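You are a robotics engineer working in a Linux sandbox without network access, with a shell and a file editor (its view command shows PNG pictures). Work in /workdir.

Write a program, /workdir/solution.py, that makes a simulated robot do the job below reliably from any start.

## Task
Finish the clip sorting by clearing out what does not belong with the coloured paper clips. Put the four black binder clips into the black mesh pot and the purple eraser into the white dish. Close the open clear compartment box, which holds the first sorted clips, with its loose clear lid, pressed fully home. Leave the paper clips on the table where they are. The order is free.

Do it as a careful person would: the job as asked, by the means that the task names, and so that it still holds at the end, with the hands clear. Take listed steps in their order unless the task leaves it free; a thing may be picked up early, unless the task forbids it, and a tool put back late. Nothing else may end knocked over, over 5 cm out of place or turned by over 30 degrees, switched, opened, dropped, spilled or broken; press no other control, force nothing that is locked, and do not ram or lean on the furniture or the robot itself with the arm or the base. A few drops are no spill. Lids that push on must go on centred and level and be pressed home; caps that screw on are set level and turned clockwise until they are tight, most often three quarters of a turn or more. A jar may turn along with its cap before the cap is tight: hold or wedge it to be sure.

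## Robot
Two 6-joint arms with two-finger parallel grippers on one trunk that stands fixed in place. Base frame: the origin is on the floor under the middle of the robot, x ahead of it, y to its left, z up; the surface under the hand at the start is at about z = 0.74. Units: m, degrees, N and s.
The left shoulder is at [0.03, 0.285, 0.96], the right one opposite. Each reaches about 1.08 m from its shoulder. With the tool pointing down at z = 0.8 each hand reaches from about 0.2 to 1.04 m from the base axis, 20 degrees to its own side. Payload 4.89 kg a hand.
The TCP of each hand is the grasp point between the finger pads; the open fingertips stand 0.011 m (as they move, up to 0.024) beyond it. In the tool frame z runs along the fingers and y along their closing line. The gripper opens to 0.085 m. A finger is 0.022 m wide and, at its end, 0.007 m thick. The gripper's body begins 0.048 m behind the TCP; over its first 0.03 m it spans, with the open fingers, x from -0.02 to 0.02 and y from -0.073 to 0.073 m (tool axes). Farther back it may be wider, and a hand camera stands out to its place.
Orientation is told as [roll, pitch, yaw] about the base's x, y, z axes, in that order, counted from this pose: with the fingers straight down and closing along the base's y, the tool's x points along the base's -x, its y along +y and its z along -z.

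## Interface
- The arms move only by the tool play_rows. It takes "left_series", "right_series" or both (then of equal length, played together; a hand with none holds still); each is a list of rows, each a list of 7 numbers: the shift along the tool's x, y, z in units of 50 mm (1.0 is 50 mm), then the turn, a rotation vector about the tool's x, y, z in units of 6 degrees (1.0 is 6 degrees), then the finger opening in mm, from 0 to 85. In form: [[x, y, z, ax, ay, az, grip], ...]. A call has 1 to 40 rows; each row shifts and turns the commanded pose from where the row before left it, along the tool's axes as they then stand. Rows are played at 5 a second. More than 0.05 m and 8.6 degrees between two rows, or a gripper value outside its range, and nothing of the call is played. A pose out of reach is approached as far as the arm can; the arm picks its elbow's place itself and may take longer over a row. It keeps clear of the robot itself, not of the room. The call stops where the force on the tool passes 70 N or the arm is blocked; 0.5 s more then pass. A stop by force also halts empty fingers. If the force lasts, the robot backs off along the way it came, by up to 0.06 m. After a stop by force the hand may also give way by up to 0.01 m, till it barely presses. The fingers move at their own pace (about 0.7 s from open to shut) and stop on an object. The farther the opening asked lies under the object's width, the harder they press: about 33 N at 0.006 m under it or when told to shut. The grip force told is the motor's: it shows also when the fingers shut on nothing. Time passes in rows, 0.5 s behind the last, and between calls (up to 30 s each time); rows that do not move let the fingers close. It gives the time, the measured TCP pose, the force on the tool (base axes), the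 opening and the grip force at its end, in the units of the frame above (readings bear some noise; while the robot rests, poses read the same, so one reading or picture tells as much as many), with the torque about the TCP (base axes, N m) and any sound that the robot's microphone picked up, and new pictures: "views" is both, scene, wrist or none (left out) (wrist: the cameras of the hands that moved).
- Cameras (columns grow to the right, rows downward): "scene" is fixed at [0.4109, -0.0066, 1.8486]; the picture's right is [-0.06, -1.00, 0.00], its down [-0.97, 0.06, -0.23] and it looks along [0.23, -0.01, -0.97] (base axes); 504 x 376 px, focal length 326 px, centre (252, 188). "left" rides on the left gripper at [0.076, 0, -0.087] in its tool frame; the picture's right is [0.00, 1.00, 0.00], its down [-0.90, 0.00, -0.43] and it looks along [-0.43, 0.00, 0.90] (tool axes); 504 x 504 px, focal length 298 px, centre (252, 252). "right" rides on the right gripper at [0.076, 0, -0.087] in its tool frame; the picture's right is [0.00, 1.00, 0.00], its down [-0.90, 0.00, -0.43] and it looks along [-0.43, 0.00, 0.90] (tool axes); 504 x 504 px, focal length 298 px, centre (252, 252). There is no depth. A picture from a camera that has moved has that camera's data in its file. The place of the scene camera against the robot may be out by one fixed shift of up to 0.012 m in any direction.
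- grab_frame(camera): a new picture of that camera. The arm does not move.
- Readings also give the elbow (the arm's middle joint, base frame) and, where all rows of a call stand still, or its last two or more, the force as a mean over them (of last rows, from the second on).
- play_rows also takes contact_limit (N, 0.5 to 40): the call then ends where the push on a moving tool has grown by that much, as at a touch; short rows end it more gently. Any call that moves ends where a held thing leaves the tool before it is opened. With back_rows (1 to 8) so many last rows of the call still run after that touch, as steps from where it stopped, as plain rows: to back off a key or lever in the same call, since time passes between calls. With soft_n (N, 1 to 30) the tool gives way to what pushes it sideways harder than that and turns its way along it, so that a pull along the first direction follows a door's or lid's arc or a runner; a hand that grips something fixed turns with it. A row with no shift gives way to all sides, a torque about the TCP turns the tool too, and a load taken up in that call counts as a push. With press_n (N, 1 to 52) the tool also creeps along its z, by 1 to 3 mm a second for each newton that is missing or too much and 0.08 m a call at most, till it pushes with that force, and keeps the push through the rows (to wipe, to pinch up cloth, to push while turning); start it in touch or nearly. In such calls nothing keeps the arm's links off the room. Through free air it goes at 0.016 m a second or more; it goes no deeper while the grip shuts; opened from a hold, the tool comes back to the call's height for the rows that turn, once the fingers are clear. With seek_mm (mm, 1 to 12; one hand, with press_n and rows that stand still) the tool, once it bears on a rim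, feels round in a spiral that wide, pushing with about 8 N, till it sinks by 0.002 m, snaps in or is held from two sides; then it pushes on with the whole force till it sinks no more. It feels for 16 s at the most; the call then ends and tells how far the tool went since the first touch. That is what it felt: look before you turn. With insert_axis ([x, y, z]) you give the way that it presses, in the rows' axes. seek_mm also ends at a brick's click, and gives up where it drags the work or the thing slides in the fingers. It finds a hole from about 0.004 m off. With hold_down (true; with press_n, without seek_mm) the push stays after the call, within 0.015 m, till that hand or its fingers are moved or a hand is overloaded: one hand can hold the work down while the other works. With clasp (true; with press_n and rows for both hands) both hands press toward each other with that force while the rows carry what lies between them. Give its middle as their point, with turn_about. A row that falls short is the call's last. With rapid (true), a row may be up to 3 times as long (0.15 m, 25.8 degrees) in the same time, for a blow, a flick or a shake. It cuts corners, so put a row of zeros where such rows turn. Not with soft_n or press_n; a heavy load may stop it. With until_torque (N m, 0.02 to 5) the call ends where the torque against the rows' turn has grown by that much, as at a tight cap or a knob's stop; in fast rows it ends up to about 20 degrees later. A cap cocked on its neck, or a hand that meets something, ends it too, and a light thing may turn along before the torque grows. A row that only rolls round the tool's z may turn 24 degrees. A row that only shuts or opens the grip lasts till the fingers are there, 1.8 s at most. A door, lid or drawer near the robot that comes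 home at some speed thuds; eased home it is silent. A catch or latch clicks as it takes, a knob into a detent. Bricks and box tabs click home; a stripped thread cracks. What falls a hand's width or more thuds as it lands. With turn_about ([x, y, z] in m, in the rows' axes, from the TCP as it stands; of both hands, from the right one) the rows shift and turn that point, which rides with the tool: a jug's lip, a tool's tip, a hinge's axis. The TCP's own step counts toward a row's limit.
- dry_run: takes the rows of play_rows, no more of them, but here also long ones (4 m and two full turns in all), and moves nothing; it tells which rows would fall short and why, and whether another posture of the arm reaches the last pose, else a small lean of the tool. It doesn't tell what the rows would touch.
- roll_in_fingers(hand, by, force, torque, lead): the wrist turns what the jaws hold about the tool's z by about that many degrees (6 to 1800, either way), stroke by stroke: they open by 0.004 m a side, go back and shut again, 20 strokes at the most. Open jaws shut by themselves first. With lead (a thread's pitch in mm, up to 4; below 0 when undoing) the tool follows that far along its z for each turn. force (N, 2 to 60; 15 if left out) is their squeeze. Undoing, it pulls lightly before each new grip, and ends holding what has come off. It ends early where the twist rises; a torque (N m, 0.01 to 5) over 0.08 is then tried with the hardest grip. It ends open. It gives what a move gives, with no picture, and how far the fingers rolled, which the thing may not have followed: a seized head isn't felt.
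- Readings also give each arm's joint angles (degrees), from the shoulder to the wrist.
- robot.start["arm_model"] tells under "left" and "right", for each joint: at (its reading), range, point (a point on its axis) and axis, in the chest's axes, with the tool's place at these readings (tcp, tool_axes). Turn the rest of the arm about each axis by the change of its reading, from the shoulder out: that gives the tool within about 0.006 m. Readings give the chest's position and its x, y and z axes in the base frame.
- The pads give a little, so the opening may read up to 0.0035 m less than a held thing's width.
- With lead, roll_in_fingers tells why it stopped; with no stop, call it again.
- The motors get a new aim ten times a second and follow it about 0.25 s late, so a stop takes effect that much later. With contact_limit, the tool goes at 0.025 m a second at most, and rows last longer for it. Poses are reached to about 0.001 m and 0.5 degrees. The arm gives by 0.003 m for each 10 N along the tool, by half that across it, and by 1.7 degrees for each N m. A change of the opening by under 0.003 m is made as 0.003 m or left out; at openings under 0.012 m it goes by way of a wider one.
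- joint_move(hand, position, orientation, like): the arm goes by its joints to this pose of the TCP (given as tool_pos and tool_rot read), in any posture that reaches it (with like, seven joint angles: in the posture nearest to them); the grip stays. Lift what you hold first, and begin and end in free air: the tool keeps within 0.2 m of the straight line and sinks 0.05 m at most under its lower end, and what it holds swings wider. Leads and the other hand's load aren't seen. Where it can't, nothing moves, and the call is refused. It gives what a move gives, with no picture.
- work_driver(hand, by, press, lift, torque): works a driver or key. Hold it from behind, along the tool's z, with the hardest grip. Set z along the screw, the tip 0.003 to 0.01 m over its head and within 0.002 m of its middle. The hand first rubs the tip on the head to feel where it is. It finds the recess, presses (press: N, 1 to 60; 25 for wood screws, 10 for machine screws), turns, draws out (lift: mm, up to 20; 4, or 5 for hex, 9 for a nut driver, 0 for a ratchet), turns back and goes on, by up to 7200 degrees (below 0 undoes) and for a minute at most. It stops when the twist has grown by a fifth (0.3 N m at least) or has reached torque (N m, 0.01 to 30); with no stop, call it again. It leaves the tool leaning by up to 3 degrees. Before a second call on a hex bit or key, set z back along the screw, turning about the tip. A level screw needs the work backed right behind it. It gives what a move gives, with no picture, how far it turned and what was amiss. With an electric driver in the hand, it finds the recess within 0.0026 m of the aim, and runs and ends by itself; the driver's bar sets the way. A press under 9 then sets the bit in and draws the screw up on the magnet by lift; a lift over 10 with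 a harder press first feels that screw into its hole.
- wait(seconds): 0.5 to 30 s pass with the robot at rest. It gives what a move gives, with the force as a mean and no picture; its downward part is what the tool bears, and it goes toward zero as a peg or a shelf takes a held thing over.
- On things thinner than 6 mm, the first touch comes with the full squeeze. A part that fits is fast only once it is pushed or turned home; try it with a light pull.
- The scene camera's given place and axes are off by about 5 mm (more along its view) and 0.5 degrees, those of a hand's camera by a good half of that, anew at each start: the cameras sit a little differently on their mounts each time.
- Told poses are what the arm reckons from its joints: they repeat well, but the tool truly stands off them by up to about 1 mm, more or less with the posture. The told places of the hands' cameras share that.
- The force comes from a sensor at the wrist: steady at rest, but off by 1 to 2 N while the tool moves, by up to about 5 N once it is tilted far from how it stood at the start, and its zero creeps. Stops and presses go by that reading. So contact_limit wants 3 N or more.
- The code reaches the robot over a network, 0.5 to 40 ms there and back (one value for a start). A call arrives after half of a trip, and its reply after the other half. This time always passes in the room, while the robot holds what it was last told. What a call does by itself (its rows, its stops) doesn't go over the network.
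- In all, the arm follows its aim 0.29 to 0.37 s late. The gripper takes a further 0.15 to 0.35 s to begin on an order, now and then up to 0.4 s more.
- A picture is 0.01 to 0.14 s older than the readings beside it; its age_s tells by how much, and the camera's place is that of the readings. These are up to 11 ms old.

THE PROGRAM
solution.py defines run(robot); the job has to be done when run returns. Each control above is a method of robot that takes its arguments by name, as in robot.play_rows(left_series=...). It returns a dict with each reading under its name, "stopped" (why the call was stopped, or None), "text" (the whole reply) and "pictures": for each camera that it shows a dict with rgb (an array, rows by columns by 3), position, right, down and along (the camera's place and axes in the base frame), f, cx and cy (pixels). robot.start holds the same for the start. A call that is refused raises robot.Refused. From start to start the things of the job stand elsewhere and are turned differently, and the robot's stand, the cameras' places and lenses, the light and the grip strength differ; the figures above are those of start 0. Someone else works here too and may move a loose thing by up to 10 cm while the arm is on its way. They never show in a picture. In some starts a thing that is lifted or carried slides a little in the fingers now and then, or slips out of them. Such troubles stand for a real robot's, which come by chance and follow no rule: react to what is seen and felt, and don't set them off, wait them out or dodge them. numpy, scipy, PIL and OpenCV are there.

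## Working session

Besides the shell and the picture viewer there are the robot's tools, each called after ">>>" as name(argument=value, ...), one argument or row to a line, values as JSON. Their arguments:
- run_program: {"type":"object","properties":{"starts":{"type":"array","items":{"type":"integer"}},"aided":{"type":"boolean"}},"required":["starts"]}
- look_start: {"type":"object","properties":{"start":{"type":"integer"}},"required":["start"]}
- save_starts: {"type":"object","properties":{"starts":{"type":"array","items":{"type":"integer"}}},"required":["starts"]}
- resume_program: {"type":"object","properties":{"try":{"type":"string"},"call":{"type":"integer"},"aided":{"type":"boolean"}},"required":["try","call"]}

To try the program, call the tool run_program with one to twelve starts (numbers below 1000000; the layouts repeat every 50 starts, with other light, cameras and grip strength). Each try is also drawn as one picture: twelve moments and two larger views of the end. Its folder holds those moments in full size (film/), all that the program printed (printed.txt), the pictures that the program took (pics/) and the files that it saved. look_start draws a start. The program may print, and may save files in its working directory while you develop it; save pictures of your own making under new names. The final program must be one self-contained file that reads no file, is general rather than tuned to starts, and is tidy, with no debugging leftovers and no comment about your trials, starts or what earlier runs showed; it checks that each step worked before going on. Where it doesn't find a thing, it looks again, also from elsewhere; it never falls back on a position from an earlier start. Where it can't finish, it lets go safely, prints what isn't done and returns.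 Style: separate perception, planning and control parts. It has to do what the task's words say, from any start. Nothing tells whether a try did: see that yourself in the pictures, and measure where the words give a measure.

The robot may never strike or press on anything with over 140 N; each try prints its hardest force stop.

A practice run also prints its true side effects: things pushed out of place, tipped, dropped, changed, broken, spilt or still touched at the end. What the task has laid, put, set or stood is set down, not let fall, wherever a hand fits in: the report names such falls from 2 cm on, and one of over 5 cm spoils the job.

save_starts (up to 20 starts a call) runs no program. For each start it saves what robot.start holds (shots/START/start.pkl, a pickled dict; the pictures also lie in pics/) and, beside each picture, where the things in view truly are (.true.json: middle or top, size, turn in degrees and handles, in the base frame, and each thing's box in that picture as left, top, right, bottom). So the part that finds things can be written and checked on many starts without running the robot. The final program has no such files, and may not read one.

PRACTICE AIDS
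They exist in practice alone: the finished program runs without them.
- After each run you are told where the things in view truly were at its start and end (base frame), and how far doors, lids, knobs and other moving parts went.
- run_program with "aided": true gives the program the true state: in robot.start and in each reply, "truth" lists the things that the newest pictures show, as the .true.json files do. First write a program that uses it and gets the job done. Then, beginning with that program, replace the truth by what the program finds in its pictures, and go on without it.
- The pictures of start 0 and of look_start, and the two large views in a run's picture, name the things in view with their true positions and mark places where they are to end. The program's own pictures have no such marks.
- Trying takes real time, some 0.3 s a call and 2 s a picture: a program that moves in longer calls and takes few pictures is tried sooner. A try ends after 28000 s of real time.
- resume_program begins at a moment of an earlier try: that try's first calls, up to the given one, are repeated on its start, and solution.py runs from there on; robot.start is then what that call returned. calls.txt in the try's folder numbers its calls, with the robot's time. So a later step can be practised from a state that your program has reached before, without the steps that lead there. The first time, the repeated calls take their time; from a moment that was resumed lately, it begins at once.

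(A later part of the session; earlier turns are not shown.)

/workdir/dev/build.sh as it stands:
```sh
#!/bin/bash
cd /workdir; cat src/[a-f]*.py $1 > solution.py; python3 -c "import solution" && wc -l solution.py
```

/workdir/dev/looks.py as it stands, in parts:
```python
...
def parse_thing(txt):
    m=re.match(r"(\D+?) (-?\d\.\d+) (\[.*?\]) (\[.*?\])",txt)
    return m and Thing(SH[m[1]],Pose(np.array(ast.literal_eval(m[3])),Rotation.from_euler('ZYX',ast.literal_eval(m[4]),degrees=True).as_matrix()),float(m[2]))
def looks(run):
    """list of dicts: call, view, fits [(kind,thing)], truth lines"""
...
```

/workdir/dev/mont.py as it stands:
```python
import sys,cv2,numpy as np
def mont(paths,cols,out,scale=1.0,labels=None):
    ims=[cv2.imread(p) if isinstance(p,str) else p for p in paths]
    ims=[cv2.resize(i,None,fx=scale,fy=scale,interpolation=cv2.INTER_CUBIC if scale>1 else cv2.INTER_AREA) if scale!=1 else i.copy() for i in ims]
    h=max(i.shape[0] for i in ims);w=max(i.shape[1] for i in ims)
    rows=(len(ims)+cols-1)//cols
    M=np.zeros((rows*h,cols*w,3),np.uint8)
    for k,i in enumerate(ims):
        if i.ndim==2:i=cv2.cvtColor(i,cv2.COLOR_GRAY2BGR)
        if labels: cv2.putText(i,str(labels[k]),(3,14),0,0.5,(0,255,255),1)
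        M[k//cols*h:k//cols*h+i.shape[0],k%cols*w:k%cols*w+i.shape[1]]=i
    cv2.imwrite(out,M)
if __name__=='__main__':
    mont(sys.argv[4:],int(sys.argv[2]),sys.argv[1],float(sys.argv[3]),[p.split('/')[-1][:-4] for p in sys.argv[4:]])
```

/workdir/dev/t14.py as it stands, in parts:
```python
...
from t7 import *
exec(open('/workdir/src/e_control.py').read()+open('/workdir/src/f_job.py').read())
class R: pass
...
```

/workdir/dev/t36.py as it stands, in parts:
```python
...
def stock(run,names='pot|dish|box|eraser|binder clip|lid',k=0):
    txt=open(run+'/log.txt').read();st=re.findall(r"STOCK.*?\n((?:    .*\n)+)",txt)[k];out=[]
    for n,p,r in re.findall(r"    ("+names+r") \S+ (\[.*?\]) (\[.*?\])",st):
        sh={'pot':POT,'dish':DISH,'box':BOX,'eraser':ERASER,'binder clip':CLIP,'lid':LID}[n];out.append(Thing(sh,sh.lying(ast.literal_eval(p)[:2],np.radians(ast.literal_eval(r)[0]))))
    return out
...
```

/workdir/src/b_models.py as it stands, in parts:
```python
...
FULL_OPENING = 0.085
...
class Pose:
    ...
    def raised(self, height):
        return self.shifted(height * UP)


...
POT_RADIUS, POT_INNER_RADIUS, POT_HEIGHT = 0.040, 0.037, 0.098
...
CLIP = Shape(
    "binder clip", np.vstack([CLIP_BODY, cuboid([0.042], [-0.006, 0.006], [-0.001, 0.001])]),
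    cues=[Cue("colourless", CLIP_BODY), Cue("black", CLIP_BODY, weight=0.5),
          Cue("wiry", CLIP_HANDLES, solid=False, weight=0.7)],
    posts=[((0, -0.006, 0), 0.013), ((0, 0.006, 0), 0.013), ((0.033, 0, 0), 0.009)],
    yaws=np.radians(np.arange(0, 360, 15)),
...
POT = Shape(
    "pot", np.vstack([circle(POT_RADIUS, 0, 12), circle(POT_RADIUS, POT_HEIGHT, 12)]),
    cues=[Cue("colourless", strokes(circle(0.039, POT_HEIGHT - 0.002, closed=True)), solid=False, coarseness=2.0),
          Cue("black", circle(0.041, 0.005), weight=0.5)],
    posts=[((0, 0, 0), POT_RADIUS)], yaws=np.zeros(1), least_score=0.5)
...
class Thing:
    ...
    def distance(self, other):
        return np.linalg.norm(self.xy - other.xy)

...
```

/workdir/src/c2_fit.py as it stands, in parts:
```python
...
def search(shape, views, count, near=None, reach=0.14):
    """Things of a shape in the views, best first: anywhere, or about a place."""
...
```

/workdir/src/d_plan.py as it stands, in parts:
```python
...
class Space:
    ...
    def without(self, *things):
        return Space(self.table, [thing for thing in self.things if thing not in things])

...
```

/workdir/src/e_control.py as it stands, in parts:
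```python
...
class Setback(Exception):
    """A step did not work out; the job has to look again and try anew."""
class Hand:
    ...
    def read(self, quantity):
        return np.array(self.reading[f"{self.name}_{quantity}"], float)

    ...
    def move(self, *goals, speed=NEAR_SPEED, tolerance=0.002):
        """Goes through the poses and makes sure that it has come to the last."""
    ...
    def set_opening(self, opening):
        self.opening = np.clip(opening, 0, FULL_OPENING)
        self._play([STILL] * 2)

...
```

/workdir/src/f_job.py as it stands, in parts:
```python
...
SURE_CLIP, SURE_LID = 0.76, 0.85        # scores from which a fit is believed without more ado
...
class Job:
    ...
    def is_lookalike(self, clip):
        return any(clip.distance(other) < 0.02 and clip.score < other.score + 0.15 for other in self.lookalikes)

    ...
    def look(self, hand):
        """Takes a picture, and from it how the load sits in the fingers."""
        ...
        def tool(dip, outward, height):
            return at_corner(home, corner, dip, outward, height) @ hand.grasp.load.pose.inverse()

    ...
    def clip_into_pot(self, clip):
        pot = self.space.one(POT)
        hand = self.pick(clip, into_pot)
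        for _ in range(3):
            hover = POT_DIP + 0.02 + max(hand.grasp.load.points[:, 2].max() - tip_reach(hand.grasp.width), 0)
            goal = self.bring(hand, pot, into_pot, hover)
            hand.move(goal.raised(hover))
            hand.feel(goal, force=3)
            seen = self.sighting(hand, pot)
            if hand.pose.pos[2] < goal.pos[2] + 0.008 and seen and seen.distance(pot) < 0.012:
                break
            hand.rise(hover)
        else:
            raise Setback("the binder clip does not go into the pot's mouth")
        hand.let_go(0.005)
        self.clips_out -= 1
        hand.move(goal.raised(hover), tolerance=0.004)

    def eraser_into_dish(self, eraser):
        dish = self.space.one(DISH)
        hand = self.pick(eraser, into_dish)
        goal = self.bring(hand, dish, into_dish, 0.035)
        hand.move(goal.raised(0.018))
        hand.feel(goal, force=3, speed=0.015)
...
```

```bash
cd /workdir && dev/build.sh && cat dev/wall.py | head -40; cat dev/lib.py | head -40; ls runs | tail -15; ls runs/$(ls runs | tail -1)
```

```text
1703 solution.py
from lib import *
from scipy.spatial import cKDTree
def quad(a,b,c,d):
    a,b,c,d=map(np.array,(a,b,c,d));u=np.linspace(0,1,60)[:,None,None];v=np.linspace(0,1,60)[None,:,None]
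    return ((a*(1-u)+b*u)*(1-v)+(d*(1-u)+c*u)*v).reshape(-1,3)
WALL=cKDTree(np.vstack([quad((0.73,0.405,0.74),(0.96,0.365,0.74),(0.966,0.40,1.16),(0.738,0.44,1.16)),quad((0.959,0.34,0.74),(1.287,0.265,0.74),(1.29,0.30,1.155),(0.966,0.375,1.155)),quad((0.83,-0.518,0.74),(1.24,-0.518,0.74),(1.24,-0.515,1.13),(0.83,-0.515,1.13)),quad((0.83,-0.518,0.74),(0.83,-0.76,0.74),(0.83,-0.76,1.13),(0.83,-0.515,1.13))]))
def allballs(arm,pos,rot,opening=0.085):
    return np.concatenate([arm.links(pos,rot)[1],carried(hand_balls(opening),pos,rot),carried(finger_balls(opening),pos,rot)],1)
def wall_gaps(arm,pos,rot,off,opening=0.085):
    b=allballs(arm,pos,rot,opening)
    return WALL.query(b[...,:3]-off)[0]-b[...,3]
def arms_of(s):
    d=start(s%50);return [Arm(d['arm_model'][k],np.array(d['chest position'])) for k in('left','right')]
def pose_of(p,r): return Pose(np.array(p,float),Rotation.from_euler('xyz',r,degrees=True).as_matrix()@upright(0.0))
import sys,glob,time; sys.path.insert(0,'/workdir/dev')
from common import *
from mont import mont
exec(''.join(open(f).read() for f in sorted(glob.glob('/workdir/src/*.py')) if f.split('/')[-1][0] in 'abcd'))
CAMERA_IN_TOOL=np.array([0.076,0,-0.087])
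CAM_AXES=Rotation.from_matrix(np.column_stack([[0,1,0],[-0.902,0,-0.432],[-0.432,0,0.902]])).as_matrix()
def view_of(path,opening=0.085):
    p=loadpic(path)
    R=Rotation.from_matrix(np.column_stack([p['right'],p['down'],p['along']])).as_matrix()@CAM_AXES.T
    v=View(p,Pose(p['position']-R@CAMERA_IN_TOOL,R),opening);v.path=path
    return v
def thing_of(t):
    c=np.array(t['centre']);y=np.radians(t.get('yaw',0));n=t['name']
    if n=='binder clip':
        y+=np.pi/2;return Thing(CLIP,CLIP.lying(c[:2]-0.016*np.array([np.cos(y),np.sin(y)]),y))
    sh={'eraser':ERASER,'pen pot':POT,'weighing dish':DISH,'compartment box':BOX,'box lid':LID}.get(n)
    if sh is BOX: c=c+0.003*np.array([np.cos(y),np.sin(y),0])
    return Thing(sh,sh.lying(c[:2],y)) if sh else None
def true_things(s):
    T=[x for x in map(thing_of,truth(s%50)) if x]
    if not any(t.shape is LID for t in T): T.append(Thing(LID,LID.lying(np.array([0.54,-0.06])+offset(s%50)[:2],np.pi/2)))
    return T
def draw(v,things,k=2):
    im=cv2.resize(v.rgb[...,::-1],None,fx=k,fy=k,interpolation=cv2.INTER_CUBIC)
    for t in things:
        for c in t.shape.cues:
            uv=((v.camera.project(t.pose.apply(c.points))+0.5)*k-0.5)*8
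            if c.solid: cv2.polylines(im,[cv2.convexHull(np.int32(uv))],True,(0,255,0),1,cv2.LINE_AA,3)
            else: cv2.polylines(im,list(np.int32(uv).reshape(-1,2,2)),False,(255,0,0),1,cv2.LINE_AA,3)
    return im
def zoom(v,t,r=0.07,n=400,others=(),bare=False):
    c=t.points.mean(0);uv=v.camera.project(c);h=v.camera.scale(c)*r;k=n/(2*h)
    im=cv2.warpAffine(v.rgb,np.array([[1/k,0,uv[0]-h],[0,1/k,uv[1]-h]]),(n,n),flags=cv2.INTER_CUBIC|cv2.WARP_INVERSE_MAP)[...,::-1].copy()
    for q in (() if bare else (t,*others)):
        for c in q.shape.cues:
            p=(v.camera.project(q.pose.apply(c.points))-uv+h)*k*8
            if c.solid: cv2.polylines(im,[cv2.convexHull(np.int32(p))],True,(0,255,0),1,cv2.LINE_AA,3)
            else: cv2.polylines(im,list(np.int32(p).reshape(-1,2,2)),False,(255,0,0),1,cv2.LINE_AA,3)
    return im
def u8(a,k=255): return (np.asarray(a)*k).clip(0,255).astype(np.uint8)
026_start178
027_start126
027_start127
027_start170
027_start176
028_start123
028_start124
028_start125
028_start128
028_start129
028_start151
028_start152
028_start170
028_start176
028_start177
calls.txt
film
film.png
log.txt
map.pkl
map1.pkl
map2.pkl
map3.pkl
pics
printed.txt
solution.py
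```

```bash
cd /workdir && sed -n 60,130p runs/028_start177/log.txt | cut -c1-220
```

```text
plan_path [[0.34, -0.42, 1.2]] 0.3s
  #39 t99.4 r rows11  [0.3399, -0.4203, 1.1999] [0.1, -0.1, -0.1] w0.0851 F[0.0, 0.2, -0.3] M[-0.03, 0.01, 0.0]  
plan_path [[0.34, 0.42, 0.89], [0.54, -0.11, 0.89], [0.54, -0.11, 0.81]] 0.3s
  #40 t108.5 l rows40  [0.5404, -0.1085, 0.8891] [-0.3, -0.2, -90.0] w0.0851 F[-0.8, 0.7, 0.4] M[-0.12, -0.11, 0.01]  
  #41 t109.9 l rows4  [0.5415, -0.1101, 0.8045] [0.1, -0.1, -90.5] w0.0851 F[-0.3, 0.6, 0.1] M[-0.09, -0.06, 0.03]  
  #42 pic left
      truth compartment box [0.49, 0.053, 0.75] -90.0 0
      truth pen pot [0.537, -0.208, 0.789] 96.0 0
      truth binder clip [0.657, -0.031, 0.748] -108.0 0
      truth box lid [0.54, -0.11, 0.743] -90.0 0
find_again lid 0.90 [0.5393, -0.1099, 0.74] [90.1, 0.0, 0.0] moved [-1.9  0.3  0. ] 0.0s
  #43 t111.3 l rows3  [0.5394, -0.1099, 0.7856] [0.1, -0.1, -90.0] w0.0752 F[-0.6, -0.1, 0.2] M[0.02, -0.1, 0.02]  
  #44 t115.5 l rows18 {'contact_limit': 4.0} [0.54, -0.1096, 0.7541] [0.0, 0.0, -90.0] w0.0752 F[0.2, 0.1, 1.1] M[-0.04, 0.04, 0.01] stopped in row 18 (left hand): the force on the tool changed by as much as was asked; t
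  #45 t116.3 l rows1  [0.5392, -0.1094, 0.7598] [0.1, -0.1, -90.0] w0.0752 F[-0.3, 0.8, -0.3] M[-0.11, -0.05, 0.0]  
  #46 t118.5 l rows2  [0.5392, -0.1094, 0.7598] [0.1, -0.1, -90.0] w0.0589 F[-0.2, 1.1, -0.5] M[-0.16, -0.04, -0.01]  
  #47 t120.4 l rows6  [0.539, -0.1093, 0.8042] [0.1, -0.1, -90.0] w0.0589 F[-0.4, 0.4, -0.5] M[-0.06, -0.07, -0.01]  
  #48 pic left
      truth compartment box [0.49, 0.053, 0.75] -90.0 0
      truth pen pot [0.537, -0.208, 0.789] 96.0 0
      truth binder clip [0.657, -0.031, 0.748] -108.0 0
      truth box lid [0.539, -0.11, 0.788] -90.0 0
find_in_hand lid 0.71 [0.5385, -0.1101, 0.7847] [90.0, -0.3, -0.0] slid [-0.2 -0.6 -0.3] [-0.   0.3  0. ] 0.1s
plan_path [[0.52, -0.06, 0.93], [0.5, 0.0, 0.93], [0.49, 0.05, 0.8]] 0.3s
  #49 t125.4 l rows20  [0.4892, 0.0504, 0.8043] [-0.1, -0.5, -90.1] w0.0589 F[-0.3, 0.4, 0.5] M[-0.06, -0.06, 0.01]  
  #50 pic left
      truth compartment box [0.49, 0.053, 0.75] -90.0 0
      truth box lid [0.49, 0.05, 0.788] -90.0 0
find_in_hand lid 0.68 [0.4888, 0.0499, 0.7848] [89.9, 0.2, 0.2] slid [0.4 0.2 0. ] [ 0.  -0.1  0. ] 0.1s
find_again box 0.92 [0.4892, 0.0498, 0.74] [90.1, 0.0, 0.0] moved [ 0.2 -0.1  0. ] 0.0s
  #51 t126.6 l rows2  [0.4851, 0.0536, 0.7889] [5.6, -3.3, -90.3] w0.0589 F[-0.5, 0.5, 0.1] M[-0.05, -0.05, 0.03]  
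  #52 t130.3 l rows22 {'contact_limit': 3} [0.4844, 0.0535, 0.7808] [5.6, -3.3, -90.3] w0.0589 F[0.0, 0.3, 0.9] M[-0.05, 0.0, 0.01] stopped in row 16 (left hand): the force on the tool changed by as much as was asked; th
  #53 t133.2 l rows11  [0.4893, 0.05, 0.7818] [5.6, -3.3, -89.8] w0.0589 F[-0.1, 0.5, 0.2] M[-0.07, 0.02, 0.01]  
  #54 t137.9 l rows20 {'contact_limit': 4.0} [0.4938, 0.0461, 0.7773] [-0.1, -0.3, -89.6] w0.0589 F[-0.1, 0.3, 2.8] M[0.0, -0.01, 0.02]  
  #55 t139.5 l rows8 {'contact_limit': 3} [0.4938, 0.0461, 0.7774] [-0.1, -0.3, -89.6] w0.0589 F[0.0, 0.3, 1.6] M[-0.04, -0.01, 0.01] stopped in row 5 (left hand): the force on the tool changed by as much as was asked; t
  #56 t141.3 l rows6 {'press_n': 23} [0.4945, 0.0455, 0.7758] [0.0, -0.3, -89.6] w0.0589 F[-3.1, 2.0, 23.0] M[0.07, 0.16, 0.01]  ['heard: snap']
  #57 t143.2 l rows2  [0.4944, 0.0454, 0.7752] [-0.1, -0.4, -89.6] w0.0752 F[-0.3, -0.2, 0.2] M[0.02, -0.05, 0.01]  
  #58 t145.2 l rows6  [0.494, 0.0453, 0.8119] [-0.1, -0.4, -89.6] w0.0752 F[-0.2, -0.2, 0.0] M[0.03, -0.04, 0.0]  
  #59 t146.2 l rows2  [0.4943, 0.0453, 0.82] [-0.1, -0.4, -89.6] w0.0752 F[-0.3, 0.0, -0.4] M[0.01, -0.03, -0.01]  
plan_pick binder clip 0.89 [0.6421, -0.0261, 0.7469] [-17.9, 8.0, 0.0] -> side -1.0 w0.032 c0.0/0.0 axis[ 0.  0. -1.] relay None slide None 0.0s
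plan_path [[0.34, 0.42, 1.2]] 0.2s
  #60 t152.2 l rows25  [0.3403, 0.42, 1.1997] [-0.2, 0.0, -0.2] w0.0851 F[0.1, -0.3, 0.2] M[0.03, -0.01, 0.0]  
plan_path [[0.34, -0.42, 0.93], [0.64, -0.03, 0.93], [0.64, -0.03, 0.81]] 0.2s
  #61 t159.5 r rows32  [0.645, -0.0274, 0.8124] [0.1, 0.1, -17.9] w0.0851 F[0.4, 0.5, -0.3] M[-0.09, 0.06, 0.02]  
  #62 pic right
      truth compartment box [0.495, 0.048, 0.75] -90.0 0
      truth pen pot [0.537, -0.208, 0.789] 96.0 0
      truth binder clip [0.657, -0.031, 0.748] -108.0 0
      truth box lid [0.495, 0.045, 0.76] -90.0 0
find_again binder clip 0.94 [0.6434, -0.0271, 0.7469] [-17.8, 8.0, 0.0] moved [ 1.3 -1.   0. ] 0.1s
  #63 t160.9 r rows3  [0.6462, -0.0283, 0.7936] [0.2, 0.0, -17.9] w0.0481 F[0.2, -0.3, -0.5] M[0.04, 0.04, 0.03]  
  #64 t164.2 r rows13 {'contact_limit': 4.0} [0.6466, -0.0282, 0.7672] [0.2, 0.0, -17.9] w0.0481 F[0.1, 0.5, -0.3] M[-0.07, 0.02, 0.02]  
  #65 t166.4 r rows2  [0.6466, -0.0282, 0.7673] [0.2, 0.0, -17.9] w0.032 F[-0.2, 0.5, -0.4] M[-0.08, -0.02, 0.03]  
  #66 t168.3 r rows6  [0.6477, -0.0283, 0.8132] [0.2, 0.0, -17.9] w0.032 F[-0.1, 0.2, -0.7] M[-0.04, -0.01, 0.0]  
  #67 pic right
      truth compartment box [0.495, 0.048, 0.75] -90.0 0
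      truth pen pot [0.537, -0.208, 0.789] 96.0 0
      truth binder clip [0.658, -0.032, 0.794] -108.0 0
      truth box lid [0.495, 0.045, 0.76] -90.0 0
find_in_hand binder clip 0.99 [0.6445, -0.0276, 0.7935] [-18.0, 7.5, 0.0] slid [-0.2 -0.4 -0.7] [-0.  -0.5  0.2] 0.2s
plan_path [[0.65, -0.03, 0.89], [0.53, -0.21, 0.89], [0.53, -0.21, 0.88]] 0.3s
  #68 t173.1 r rows18  [0.5342, -0.2057, 0.8851] [-0.1, -0.2, -29.8] w0.032 F[0.4, 0.0, -0.2] M[-0.01, 0.06, 0.02]  
  #69 pic right
      truth pen pot [0.537, -0.208, 0.789] 96.0 0
      truth binder clip [0.543, -0.211, 0.866] -120.0 0
find_in_hand binder clip 0.81 [0.5312, -0.2041, 0.8656] [-30.0, 7.7, -0.3] slid [ 0.2  0.3 -0.2] [0.  0.4 0.1] 0.1s
find_again pot 0.86 [0.5381, -0.2089, 0.74] [0.0, 0.0, 0.0] moved [-0.1 -0.3  0. ] 0.1s
  #70 t174.2 r rows1  [0.5342, -0.2056, 0.8852] [-0.1, -0.2, -29.8] w0.032 F[0.2, 0.1, -0.1] M[-0.01, 0.05, 0.02]  
  #71 t177.2 r rows15 {'contact_limit': 3} [0.534, -0.2054, 0.8408] [0.3, 0.1, -29.8] w0.0228 F[0.6, -0.1, 0.1] M[0.0, 0.09, 0.01] stopped in row 14 (right hand): the held thing left the tool; the commanded pose is now t
SETBACK the binder clip slipped from the fingers
  #72 t178.3 r rows2  [0.534, -0.2054, 0.8407] [0.3, 0.1, -29.8] w0.0281 F[0.4, -0.1, 0.3] M[0.0, 0.07, 0.03]  
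  #73 t180.6 r rows8  [0.5339, -0.2055, 0.8985] [0.3, 0.1, -29.8] w0.0281 F[0.6, 0.2, -0.2] M[-0.04, 0.08, 0.01]  
```

```bash
cd /workdir && cat > dev/t37.py <<'EOF'
from looks import *
for run in sorted(glob.glob('/workdir/runs/028_*')+glob.glob('/workdir/runs/025_*')):
    L={l['call']:l for l in looks(run)};stock=[];ins=False;res=[]
    for line in open(run+'/log.txt'):
        if line.startswith('STOCK'): stock=[];ins=True;continue
        if ins and line.startswith('    ') and not line.startswith('    alike'):
            t=parse_thing(line.strip())
            if t: stock.append(t)
        else: ins=False
        m=re.match(r"  #(\d+) pic",line)
        if m:
            l=L[int(m[1])];F={t.shape:t for k,t in l['fits'] if t}
            if POT in F and CLIP in F:
                v=l['get']()
                if v.tool.pos[2]<0.87: continue
                pot=F[POT];v=v.without(pot,F[CLIP],*[t for t in stock if t.shape is not POT])
                f=search(CLIP,[v],3,near=pot.xy)
                res.append([(round(float(t.distance(pot)),3),round(float(t.score),2)) for t in f])
    print(run[-12:],res,flush=True)
EOF
cd dev && python3 t37.py
```

```text
025_start113 [[], [], [], [(0.19, 0.64)]]
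025_start114 [[], [], [], []]
025_start115 [[], [], [], []]
025_start116 [[], [], [], []]
025_start117 [[], [], [(0.12, 0.63)], [(0.116, 0.63), (0.077, 0.6)]]
025_start118 [[], [], [], []]
025_start119 [[], [], [], []]
025_start120 [[], [], [], []]
025_start121 [[], [], [], [(0.183, 0.61)]]
025_start122 [[], [], [(0.159, 0.68), (0.134, 0.64)], [(0.127, 0.64)]]
028_start123 [[], [], [], []]
028_start124 [[], [], [], []]
028_start125 [[], [], [], []]
028_start128 [[], [], [], []]
028_start129 [[], [(0.201, 0.64)], [], []]
028_start151 [[], [], [(0.142, 0.67)], [(0.11, 0.67)]]
028_start152 [[], [], [], []]
028_start170 [[], [], [], []]
028_start176 [[], [], [], []]
028_start177 [[], [], [], []]
```

```bash
cd /workdir && python3 - <<'EOF'
p='src/f_job.py';s=open(p).read()
old="""        self.clips_out -= 1
        hand.move(goal.raised(hover), tolerance=0.004)
"""
new="""        self.clips_out -= 1
        hand.move(goal.raised(hover), tolerance=0.004)
        hand.set_opening(FULL_OPENING)
        strays = search(CLIP, [hand.look().without(*self.space.things)], 3, near=pot.xy)
        if any(stray.score > SURE_CLIP and stray.distance(pot) > POT_RADIUS and not self.is_lookalike(stray)
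               for stray in strays):
            raise Setback("a binder clip has come to lie beside the pot")
"""
assert old in s
s=s.replace(old,new)
if not s.endswith('\n'): s+='\n'
open(p,'w').write(s)
EOF
grep -n "hover = " src/f_job.py; dev/build.sh dev/trace.py; awk 'length>120' src/*.py
```

```text
277:            hover = POT_DIP + 0.02 + max(hand.grasp.load.points[:, 2].max() - tip_reach(hand.grasp.width), 0)
1760 solution.py
```

>>> run_program(
  starts=[153,154,155,156,157,159,160,161,162,163],
  aided=true,
)

```text
start 153: the program ran to its end; ended at 514 s after 212 calls; force stops 0; side effects: none; picture: runs/029_start153/film.png
truly, at the start (base frame, m): compartment box middle [0.49, 0.103, 0.75], turned -90.0 degrees; binder clip middle [0.888, -0.13, 0.748], turned 175.0 degrees; pen pot middle [0.599, -0.269, 0.789], turned 65.0 degrees; binder clip middle [0.811, 0.005, 0.748], turned 0.0 degrees; binder clip middle [0.868, 0.246, 0.748], turned -46.0 degrees; binder clip middle [0.68, 0.058, 0.748], turned 16.0 degrees; eraser middle [0.987, 0.199, 0.746], turned 142.0 degrees; weighing dish middle [0.796, -0.115, 0.752], turned -123.0 degrees; tare key middle [0.718, -0.325, 0.757], slid to -0.0 (shut 0.0, open 0.002); power key middle [0.718, -0.245, 0.757], slid to -0.0 (shut 0.0, open 0.002); counting scale middle [0.76, -0.285, 0.751], turned -90.0 degrees; paper clip middle [0.503, 0.13, 0.743], turned -90.0 degrees; paper clip middle [0.477, 0.131, 0.743], turned -90.0 degrees
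truly, at the end (base frame, m): compartment box middle [0.495, 0.097, 0.75], turned -90.0 degrees; binder clip middle [0.592, -0.271, 0.764], turned 156.0 degrees; pen pot middle [0.598, -0.267, 0.789], turned 67.0 degrees; binder clip middle [0.605, -0.268, 0.771], turned 31.0 degrees; binder clip middle [0.593, -0.263, 0.779], turned -70.0 degrees; binder clip middle [0.596, -0.261, 0.752], turned -12.0 degrees; eraser middle [0.793, -0.117, 0.761], turned 84.0 degrees; weighing dish middle [0.797, -0.117, 0.752], turned -122.0 degrees
truly, parts that move: tare key slides from 0 (shut) to 2 (open) mm: -0 at the start, -0 to -0 on the way, -0 at the end; power key slides from 0 (shut) to 2 (open) mm: -0 at the start, -0 to -0 on the way, -0 at the end; blue-edged board turns from 4 (shut) to -50 (open) degrees: 0 at the start, 0 to 0 on the way, 0 at the end; wide cable flap turns from 0 (shut) to 100 (open) degrees: -0 at the start, -0 to -0 on the way, -0 at the end
Looking again, since the binder clip slipped from the fingers.
The job is done.

start 154: the program ran to its end; ended at 532 s after 227 calls; force stops 0; side effects: none; picture: runs/029_start154/film.png
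truly, at the start (base frame, m): compartment box middle [0.54, 0.103, 0.75], turned -90.0 degrees; binder clip middle [0.942, -0.17, 0.748], turned 172.0 degrees; pen pot middle [0.575, -0.204, 0.789], turned 106.0 degrees; binder clip middle [0.826, -0.016, 0.748], turned 78.0 degrees; binder clip middle [0.922, 0.145, 0.748], turned -91.0 degrees; binder clip middle [0.669, 0.011, 0.748], turned -47.0 degrees; eraser middle [0.807, 0.122, 0.746], turned 78.0 degrees; weighing dish middle [1.029, -0.299, 0.752], turned -157.0 degrees; paper clip middle [0.527, 0.13, 0.743], turned -90.0 degrees; paper clip middle [0.527, 0.069, 0.743], turned -90.0 degrees; paper clip middle [0.553, 0.069, 0.743], turned -90.0 degrees
truly, at the end (base frame, m): compartment box middle [0.54, 0.105, 0.75], turned -90.0 degrees; binder clip middle [0.575, -0.199, 0.766], turned 158.0 degrees; pen pot middle [0.575, -0.205, 0.789], turned 106.0 degrees; binder clip middle [0.582, -0.204, 0.758], turned 35.0 degrees; binder clip middle [0.568, -0.204, 0.771], turned -97.0 degrees; binder clip middle [0.579, -0.205, 0.752], turned -60.0 degrees; eraser middle [1.031, -0.299, 0.762], turned -30.0 degrees; weighing dish middle [1.031, -0.299, 0.752], turned -158.0 degrees
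truly, parts that move: power key slides from 0 (shut) to 2 (open) mm: -0 at the start, -0 to -0 on the way, -0 at the end; tare key slides from 0 (shut) to 2 (open) mm: -0 at the start, -0 to -0 on the way, -0 at the end; blue-edged board turns from 4 (shut) to -50 (open) degrees: 0 at the start, 0 to 0 on the way, 0 at the end
Looking again, since the eraser slipped from the fingers.
The job is done.

start 155: the program ran to its end; ended at 428 s after 181 calls; force stops 0; side effects: none; picture: runs/029_start155/film.png
truly, at the start (base frame, m): compartment box middle [0.49, 0.053, 0.75], turned -90.0 degrees; binder clip middle [0.907, -0.124, 0.748], turned -42.0 degrees; pen pot middle [0.494, -0.271, 0.789], turned 116.0 degrees; binder clip middle [0.806, -0.081, 0.748], turned 123.0 degrees; binder clip middle [0.85, 0.18, 0.748], turned -149.0 degrees; binder clip middle [0.613, -0.03, 0.748], turned 21.0 degrees; eraser middle [0.724, -0.094, 0.746], turned -2.0 degrees; weighing dish middle [1.042, -0.246, 0.752], turned 127.0 degrees; tare key middle [0.718, -0.375, 0.757], slid to -0.0 (shut 0.0, open 0.002); power key middle [0.718, -0.295, 0.757], slid to -0.0 (shut 0.0, open 0.002); counting scale middle [0.76, -0.335, 0.751], turned -90.0 degrees; pick-up magnet middle [0.75, -0.56, 0.77], turned -90.0 degrees; paper clip middle [0.503, 0.08, 0.743], turned -90.0 degrees; paper clip middle [0.477, 0.081, 0.743], turned -90.0 degrees; paper clip middle [0.503, 0.019, 0.743], turned -90.0 degrees; outer white lead middle [0.868, 0.355, 0.743]
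truly, at the end (base frame, m): compartment box middle [0.495, 0.047, 0.75], turned -90.0 degrees; binder clip middle [0.492, -0.257, 0.768], turned -70.0 degrees; pen pot middle [0.493, -0.27, 0.789], turned 116.0 degrees; binder clip middle [0.493, -0.262, 0.758], turned 99.0 degrees; binder clip middle [0.5, -0.266, 0.775], turned -168.0 degrees; binder clip middle [0.493, -0.266, 0.752], turned 0.0 degrees; eraser middle [1.042, -0.246, 0.762], turned 8.0 degrees; weighing dish middle [1.042, -0.246, 0.752], turned 127.0 degrees
truly, parts that move: tare key slides from 0 (shut) to 2 (open) mm: -0 at the start, -0 to -0 on the way, -0 at the end; power key slides from 0 (shut) to 2 (open) mm: -0 at the start, -0 to -0 on the way, -0 at the end; blue-edged board turns from 4 (shut) to -50 (open) degrees: 0 at the start, 0 to 0 on the way, 0 at the end; wide cable flap turns from 0 (shut) to 100 (open) degrees: -0 at the start, -0 to -0 on the way, -0 at the end; narrow cable flap turns from 0 (shut) to 100 (open) degrees: -0 at the start, -0 to -0 on the way, -0 at the end
The job is done.

start 156: the program ran to its end; ended at 559 s after 233 calls; force stops 0; side effects: pen pot tipped; pen pot was pushed out of place; picture: runs/029_start156/film.png
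truly, at the start (base frame, m): compartment box middle [0.34, 0.053, 0.75], turned -90.0 degrees; binder clip middle [0.727, -0.156, 0.748], turned 111.0 degrees; pen pot middle [0.58, -0.18, 0.789], turned 142.0 degrees; binder clip middle [0.65, -0.06, 0.748], turned -60.0 degrees; binder clip middle [0.655, 0.152, 0.748], turned 122.0 degrees; binder clip middle [0.556, -0.018, 0.748], turned 36.0 degrees; eraser middle [0.791, 0.188, 0.746], turned -38.0 degrees; weighing dish middle [0.92, -0.192, 0.752], turned -108.0 degrees; short cardboard screen middle [0.888, -0.546, 0.935], turned -90.0 degrees; counting scale middle [0.61, -0.335, 0.751], turned -90.0 degrees; tare key middle [0.568, -0.375, 0.757], slid to -0.0 (shut 0.0, open 0.002); computer mouse middle [0.8, -0.498, 0.763], turned -82.0 degrees; pick-up magnet middle [0.6, -0.56, 0.77], turned -90.0 degrees; power key middle [0.568, -0.295, 0.757], slid to -0.0 (shut 0.0, open 0.002)
truly, at the end (base frame, m): compartment box middle [0.345, 0.048, 0.75], turned -90.0 degrees; binder clip middle [0.727, -0.156, 0.748], turned 111.0 degrees; pen pot middle [0.646, -0.173, 0.779], turned 179.0 degrees; binder clip middle [0.503, -0.095, 0.748], turned 82.0 degrees; binder clip middle [0.655, 0.152, 0.748], turned 122.0 degrees; binder clip middle [0.556, -0.018, 0.748], turned 36.0 degrees; eraser middle [0.919, -0.192, 0.761], turned -66.0 degrees; weighing dish middle [0.92, -0.191, 0.752], turned -107.0 degrees
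truly, parts that move: tare key slides from 0 (shut) to 2 (open) mm: -0 at the start, -0 to -0 on the way, -0 at the end; power key slides from 0 (shut) to 2 (open) mm: -0 at the start, -0 to -0 on the way, -0 at the end; blue-edged board turns from 4 (shut) to -50 (open) degrees: 0 at the start, 0 to 0 on the way, 0 at the end; wide cable flap turns from 0 (shut) to 100 (open) degrees: -0 at the start, -0 to -0 on the way, -0 at the end; narrow cable flap turns from 0 (shut) to 100 (open) degrees: -0 at the start, -0 to -0 on the way, -0 at the end
Looking again, since the pot is not where it was.
Not done: binder clips not known to be in the pot: 4.

start 157: the program ran to its end; ended at 562 s after 237 calls; force stops 0; side effects: none; picture: runs/029_start157/film.png
truly, at the start (base frame, m): compartment box middle [0.44, 0.103, 0.75], turned -90.0 degrees; binder clip middle [0.826, -0.116, 0.748], turned 76.0 degrees; pen pot middle [0.532, -0.344, 0.789], turned -12.0 degrees; binder clip middle [0.75, -0.01, 0.748], turned -60.0 degrees; binder clip middle [0.778, 0.22, 0.748], turned 6.0 degrees; binder clip middle [0.668, 0.019, 0.748], turned 86.0 degrees; eraser middle [0.928, 0.18, 0.746], turned 155.0 degrees; weighing dish middle [0.954, -0.203, 0.752], turned -134.0 degrees; power key middle [0.668, -0.245, 0.757], slid to -0.0 (shut 0.0, open 0.002); tare key middle [0.668, -0.325, 0.757], slid to -0.0 (shut 0.0, open 0.002); counting scale middle [0.71, -0.285, 0.751], turned -90.0 degrees; paper clip middle [0.453, 0.131, 0.743], turned -90.0 degrees; paper clip middle [0.427, 0.131, 0.743], turned -90.0 degrees; paper clip middle [0.453, 0.069, 0.743], turned -90.0 degrees; paper clip middle [0.427, 0.069, 0.743], turned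 -90.0 degrees; box lid middle [0.49, -0.06, 0.743], turned -90.0 degrees
truly, at the end (base frame, m): compartment box middle [0.444, 0.097, 0.75], turned -90.0 degrees; pen pot middle [0.532, -0.344, 0.789], turned -12.0 degrees; binder clip middle [0.536, -0.344, 0.764], turned -88.0 degrees; binder clip middle [0.524, -0.342, 0.78], turned -25.0 degrees; binder clip middle [0.523, -0.349, 0.773], turned 55.0 degrees; eraser middle [0.955, -0.204, 0.762], turned -173.0 degrees; weighing dish middle [0.955, -0.204, 0.752], turned -135.0 degrees
truly, parts that move: power key slides from 0 (shut) to 2 (open) mm: -0 at the start, -0 to -0 on the way, -0 at the end; tare key slides from 0 (shut) to 2 (open) mm: -0 at the start, -0 to -0 on the way, -0 at the end; blue-edged board turns from 4 (shut) to -50 (open) degrees: 0 at the start, 0 to 0 on the way, 0 at the end; wide cable flap turns from 0 (shut) to 100 (open) degrees: -0 at the start, -0 to -0 on the way, -0 at the end; narrow cable flap turns from 0 (shut) to 100 (open) degrees: -0 at the start, -0 to -0 on the way, -0 at the end
Looking again, since the binder clip slipped from the fingers.
The job is done.

start 159: the program ran to its end; ended at 454 s after 192 calls; force stops 0; side effects: none; picture: runs/029_start159/film.png
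truly, at the start (base frame, m): compartment box middle [0.54, 0.153, 0.75], turned -90.0 degrees; binder clip middle [0.957, -0.03, 0.748], turned -69.0 degrees; pen pot middle [0.557, -0.179, 0.789], turned -143.0 degrees; binder clip middle [0.801, 0.028, 0.748], turned -66.0 degrees; binder clip middle [0.901, 0.238, 0.748], turned 167.0 degrees; binder clip middle [0.752, 0.099, 0.748], turned 44.0 degrees; eraser middle [0.81, 0.313, 0.746], turned 175.0 degrees; weighing dish middle [1.068, -0.168, 0.752], turned -74.0 degrees; paper clip middle [0.527, 0.181, 0.743], turned -90.0 degrees; paper clip middle [0.553, 0.181, 0.743], turned -90.0 degrees; paper clip middle [0.527, 0.119, 0.743], turned -90.0 degrees; paper clip middle [0.553, 0.119, 0.743], turned -90.0 degrees; box lid middle [0.59, -0.01, 0.743], turned -90.0 degrees; power key middle [0.768, -0.195, 0.757], slid to -0.0 (shut 0.0, open 0.002)
truly, at the end (base frame, m): compartment box middle [0.545, 0.148, 0.75], turned -90.0 degrees; binder clip middle [0.562, -0.165, 0.761], turned -85.0 degrees; pen pot middle [0.557, -0.179, 0.789], turned -143.0 degrees; binder clip middle [0.559, -0.177, 0.752], turned -63.0 degrees; binder clip middle [0.565, -0.183, 0.77], turned 138.0 degrees; binder clip middle [0.564, -0.178, 0.758], turned 33.0 degrees; eraser middle [1.071, -0.167, 0.761], turned -165.0 degrees; weighing dish middle [1.07, -0.167, 0.752], turned -73.0 degrees
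truly, parts that move: power key slides from 0 (shut) to 2 (open) mm: -0 at the start, -0 to -0 on the way, -0 at the end; tare key slides from 0 (shut) to 2 (open) mm: -0 at the start, -0 to -0 on the way, -0 at the end; blue-edged board turns from 4 (shut) to -50 (open) degrees: 0 at the start, 0 to 0 on the way, 0 at the end
The job is done.

start 160: the program ran to its end; ended at 424 s after 179 calls; force stops 0; side effects: none; picture: runs/029_start160/film.png
truly, at the start (base frame, m): compartment box middle [0.49, 0.103, 0.75], turned -90.0 degrees; binder clip middle [0.882, -0.069, 0.748], turned 145.0 degrees; pen pot middle [0.541, -0.285, 0.789], turned -130.0 degrees; binder clip middle [0.785, -0.027, 0.748], turned -31.0 degrees; binder clip middle [0.865, 0.248, 0.748], turned -2.0 degrees; binder clip middle [0.699, 0.041, 0.748], turned 34.0 degrees; eraser middle [0.784, 0.269, 0.746], turned 72.0 degrees; weighing dish middle [1.078, -0.227, 0.752], turned 0.0 degrees; tare key middle [0.718, -0.325, 0.757], slid to -0.0 (shut 0.0, open 0.002); power key middle [0.718, -0.245, 0.757], slid to -0.0 (shut 0.0, open 0.002); paper clip middle [0.477, 0.131, 0.743], turned -90.0 degrees; counting scale middle [0.76, -0.285, 0.751], turned -90.0 degrees; paper clip middle [0.503, 0.069, 0.743], turned -90.0 degrees; paper clip middle [0.477, 0.069, 0.743], turned -90.0 degrees; pick-up magnet middle [0.75, -0.51, 0.77], turned -90.0 degrees; box lid middle [0.54, -0.06, 0.743], turned -90.0 degrees
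truly, at the end (base frame, m): compartment box middle [0.495, 0.098, 0.75], turned -90.0 degrees; binder clip middle [0.544, -0.281, 0.762], turned 144.0 degrees; pen pot middle [0.541, -0.287, 0.789], turned -133.0 degrees; binder clip middle [0.535, -0.291, 0.752], turned -71.0 degrees; binder clip middle [0.544, -0.281, 0.772], turned -39.0 degrees; binder clip middle [0.548, -0.286, 0.756], turned 38.0 degrees; eraser middle [1.079, -0.227, 0.762], turned 8.0 degrees; weighing dish middle [1.078, -0.227, 0.752], turned 0.0 degrees
truly, parts that move: tare key slides from 0 (shut) to 2 (open) mm: -0 at the start, -0 to -0 on the way, -0 at the end; power key slides from 0 (shut) to 2 (open) mm: -0 at the start, -0 to -0 on the way, -0 at the end; blue-edged board turns from 4 (shut) to -50 (open) degrees: 0 at the start, 0 to 0 on the way, 0 at the end; wide cable flap turns from 0 (shut) to 100 (open) degrees: -0 at the start, -0 to -0 on the way, -0 at the end; narrow cable flap turns from 0 (shut) to 100 (open) degrees: -0 at the start, -0 to -0 on the way, -0 at the end
The job is done.

start 161: the program ran to its end; ended at 524 s after 233 calls; force stops 0; side effects: none; picture: runs/029_start161/film.png
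truly, at the start (base frame, m): compartment box middle [0.49, 0.103, 0.75], turned -90.0 degrees; binder clip middle [0.89, -0.09, 0.748], turned -90.0 degrees; pen pot middle [0.575, -0.258, 0.789], turned -128.0 degrees; binder clip middle [0.767, -0.063, 0.748], turned -35.0 degrees; binder clip middle [0.86, 0.197, 0.748], turned -78.0 degrees; binder clip middle [0.571, 0.033, 0.748], turned -19.0 degrees; eraser middle [0.791, 0.156, 0.746], turned -104.0 degrees; weighing dish middle [1.043, -0.238, 0.752], turned -142.0 degrees; power key middle [0.718, -0.245, 0.757], slid to -0.0 (shut 0.0, open 0.002); tare key middle [0.718, -0.325, 0.757], slid to -0.0 (shut 0.0, open 0.002); counting scale middle [0.76, -0.285, 0.751], turned -90.0 degrees; box lid middle [0.54, -0.06, 0.743], turned -90.0 degrees; paper clip middle [0.503, 0.13, 0.743], turned -90.0 degrees; paper clip middle [0.477, 0.131, 0.743], turned -90.0 degrees; paper clip middle [0.503, 0.069, 0.743], turned -90.0 degrees; paper clip middle [0.477, 0.069, 0.743], turned -90.0 degrees
truly, at the end (base frame, m): compartment box middle [0.495, 0.099, 0.75], turned -90.0 degrees; binder clip middle [0.59, -0.256, 0.761], turned -138.0 degrees; pen pot middle [0.575, -0.259, 0.789], turned -127.0 degrees; binder clip middle [0.571, -0.261, 0.752], turned -54.0 degrees; binder clip middle [0.593, -0.266, 0.766], turned -61.0 degrees; binder clip middle [0.578, -0.251, 0.759], turned -55.0 degrees; eraser middle [1.044, -0.236, 0.761], turned -173.0 degrees; weighing dish middle [1.043, -0.238, 0.752], turned -142.0 degrees
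truly, parts that move: power key slides from 0 (shut) to 2 (open) mm: -0 at the start, -0 to -0 on the way, -0 at the end; tare key slides from 0 (shut) to 2 (open) mm: -0 at the start, -0 to -0 on the way, -0 at the end; blue-edged board turns from 4 (shut) to -50 (open) degrees: 0 at the start, 0 to 0 on the way, 0 at the end; wide cable flap turns from 0 (shut) to 100 (open) degrees: -0 at the start, -0 to -0 on the way, -0 at the end
Looking again, since the lid slipped from the fingers.
The job is done.

start 162: the program ran to its end; ended at 531 s after 220 calls; force stops 0; side effects: none; picture: runs/029_start162/film.png
truly, at the start (base frame, m): compartment box middle [0.34, 0.053, 0.75], turned -90.0 degrees; binder clip middle [0.762, -0.111, 0.748], turned -83.0 degrees; pen pot middle [0.522, -0.183, 0.789], turned -103.0 degrees; binder clip middle [0.672, -0.055, 0.748], turned -121.0 degrees; binder clip middle [0.677, 0.197, 0.748], turned 30.0 degrees; binder clip middle [0.416, -0.03, 0.748], turned 87.0 degrees; eraser middle [0.605, 0.116, 0.746], turned 133.0 degrees; weighing dish middle [0.921, -0.088, 0.752], turned -134.0 degrees; power key middle [0.568, -0.295, 0.757], slid to -0.0 (shut 0.0, open 0.002); counting scale middle [0.61, -0.335, 0.751], turned -90.0 degrees; box lid middle [0.39, -0.11, 0.743], turned -90.0 degrees; tare key middle [0.568, -0.375, 0.757], slid to -0.0 (shut 0.0, open 0.002); paper clip middle [0.353, 0.081, 0.743], turned -90.0 degrees; paper clip middle [0.753, -0.083, 0.741], turned 1.0 degrees; paper clip middle [0.736, -0.043, 0.741], turned 60.0 degrees
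truly, at the end (base frame, m): compartment box middle [0.345, 0.048, 0.75], turned -91.0 degrees; binder clip middle [0.515, -0.186, 0.769], turned -77.0 degrees; pen pot middle [0.522, -0.184, 0.789], turned -103.0 degrees; binder clip middle [0.534, -0.177, 0.763], turned -137.0 degrees; binder clip middle [0.513, -0.206, 0.783], turned 10.0 degrees; binder clip middle [0.515, -0.185, 0.752], turned 51.0 degrees; eraser middle [0.921, -0.089, 0.762], turned 70.0 degrees; weighing dish middle [0.921, -0.089, 0.752], turned -134.0 degrees
truly, parts that move: power key slides from 0 (shut) to 2 (open) mm: -0 at the start, -0 to -0 on the way, -0 at the end; tare key slides from 0 (shut) to 2 (open) mm: -0 at the start, -0 to -0 on the way, -0 at the end; blue-edged board turns from 4 (shut) to -50 (open) degrees: 0 at the start, 0 to 0 on the way, 0 at the end; wide cable flap turns from 0 (shut) to 100 (open) degrees: -0 at the start, -0 to -0 on the way, -0 at the end
Looking again, since the binder clip slipped from the fingers.
The job is done.

start 163: the program ran to its end; ended at 403 s after 178 calls; force stops 0; side effects: none; picture: runs/029_start163/film.png
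truly, at the start (base frame, m): compartment box middle [0.49, 0.103, 0.75], turned -90.0 degrees; binder clip middle [0.873, -0.104, 0.748], turned -165.0 degrees; pen pot middle [0.738, -0.145, 0.789], turned -27.0 degrees; binder clip middle [0.774, 0.002, 0.748], turned 109.0 degrees; binder clip middle [0.839, 0.198, 0.748], turned -132.0 degrees; binder clip middle [0.606, 0.045, 0.748], turned -32.0 degrees; eraser middle [0.834, 0.098, 0.746], turned 6.0 degrees; weighing dish middle [1.023, -0.069, 0.752], turned 2.0 degrees; paper clip middle [0.503, 0.13, 0.743], turned -90.0 degrees; paper clip middle [0.477, 0.131, 0.743], turned -90.0 degrees; box lid middle [0.54, -0.06, 0.743], turned -90.0 degrees; paper clip middle [0.503, 0.069, 0.743], turned -90.0 degrees; paper clip middle [0.477, 0.069, 0.743], turned -90.0 degrees; power key middle [0.718, -0.245, 0.757], slid to -0.0 (shut 0.0, open 0.002); tare key middle [0.718, -0.325, 0.757], slid to -0.0 (shut 0.0, open 0.002); counting scale middle [0.76, -0.285, 0.751], turned -90.0 degrees
truly, at the end (base frame, m): compartment box middle [0.495, 0.099, 0.75], turned -90.0 degrees; pen pot middle [0.738, -0.145, 0.789], turned -26.0 degrees; binder clip middle [0.735, -0.158, 0.756], turned 93.0 degrees; binder clip middle [0.741, -0.148, 0.773], turned -147.0 degrees; eraser middle [1.023, -0.068, 0.761], turned 24.0 degrees; weighing dish middle [1.023, -0.069, 0.752], turned 2.0 degrees
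truly, parts that move: power key slides from 0 (shut) to 2 (open) mm: -0 at the start, -0 to -0 on the way, -0 at the end; tare key slides from 0 (shut) to 2 (open) mm: -0 at the start, -0 to -0 on the way, -0 at the end; blue-edged board turns from 4 (shut) to -50 (open) degrees: 0 at the start, 0 to 0 on the way, 0 at the end
The job is done.
```

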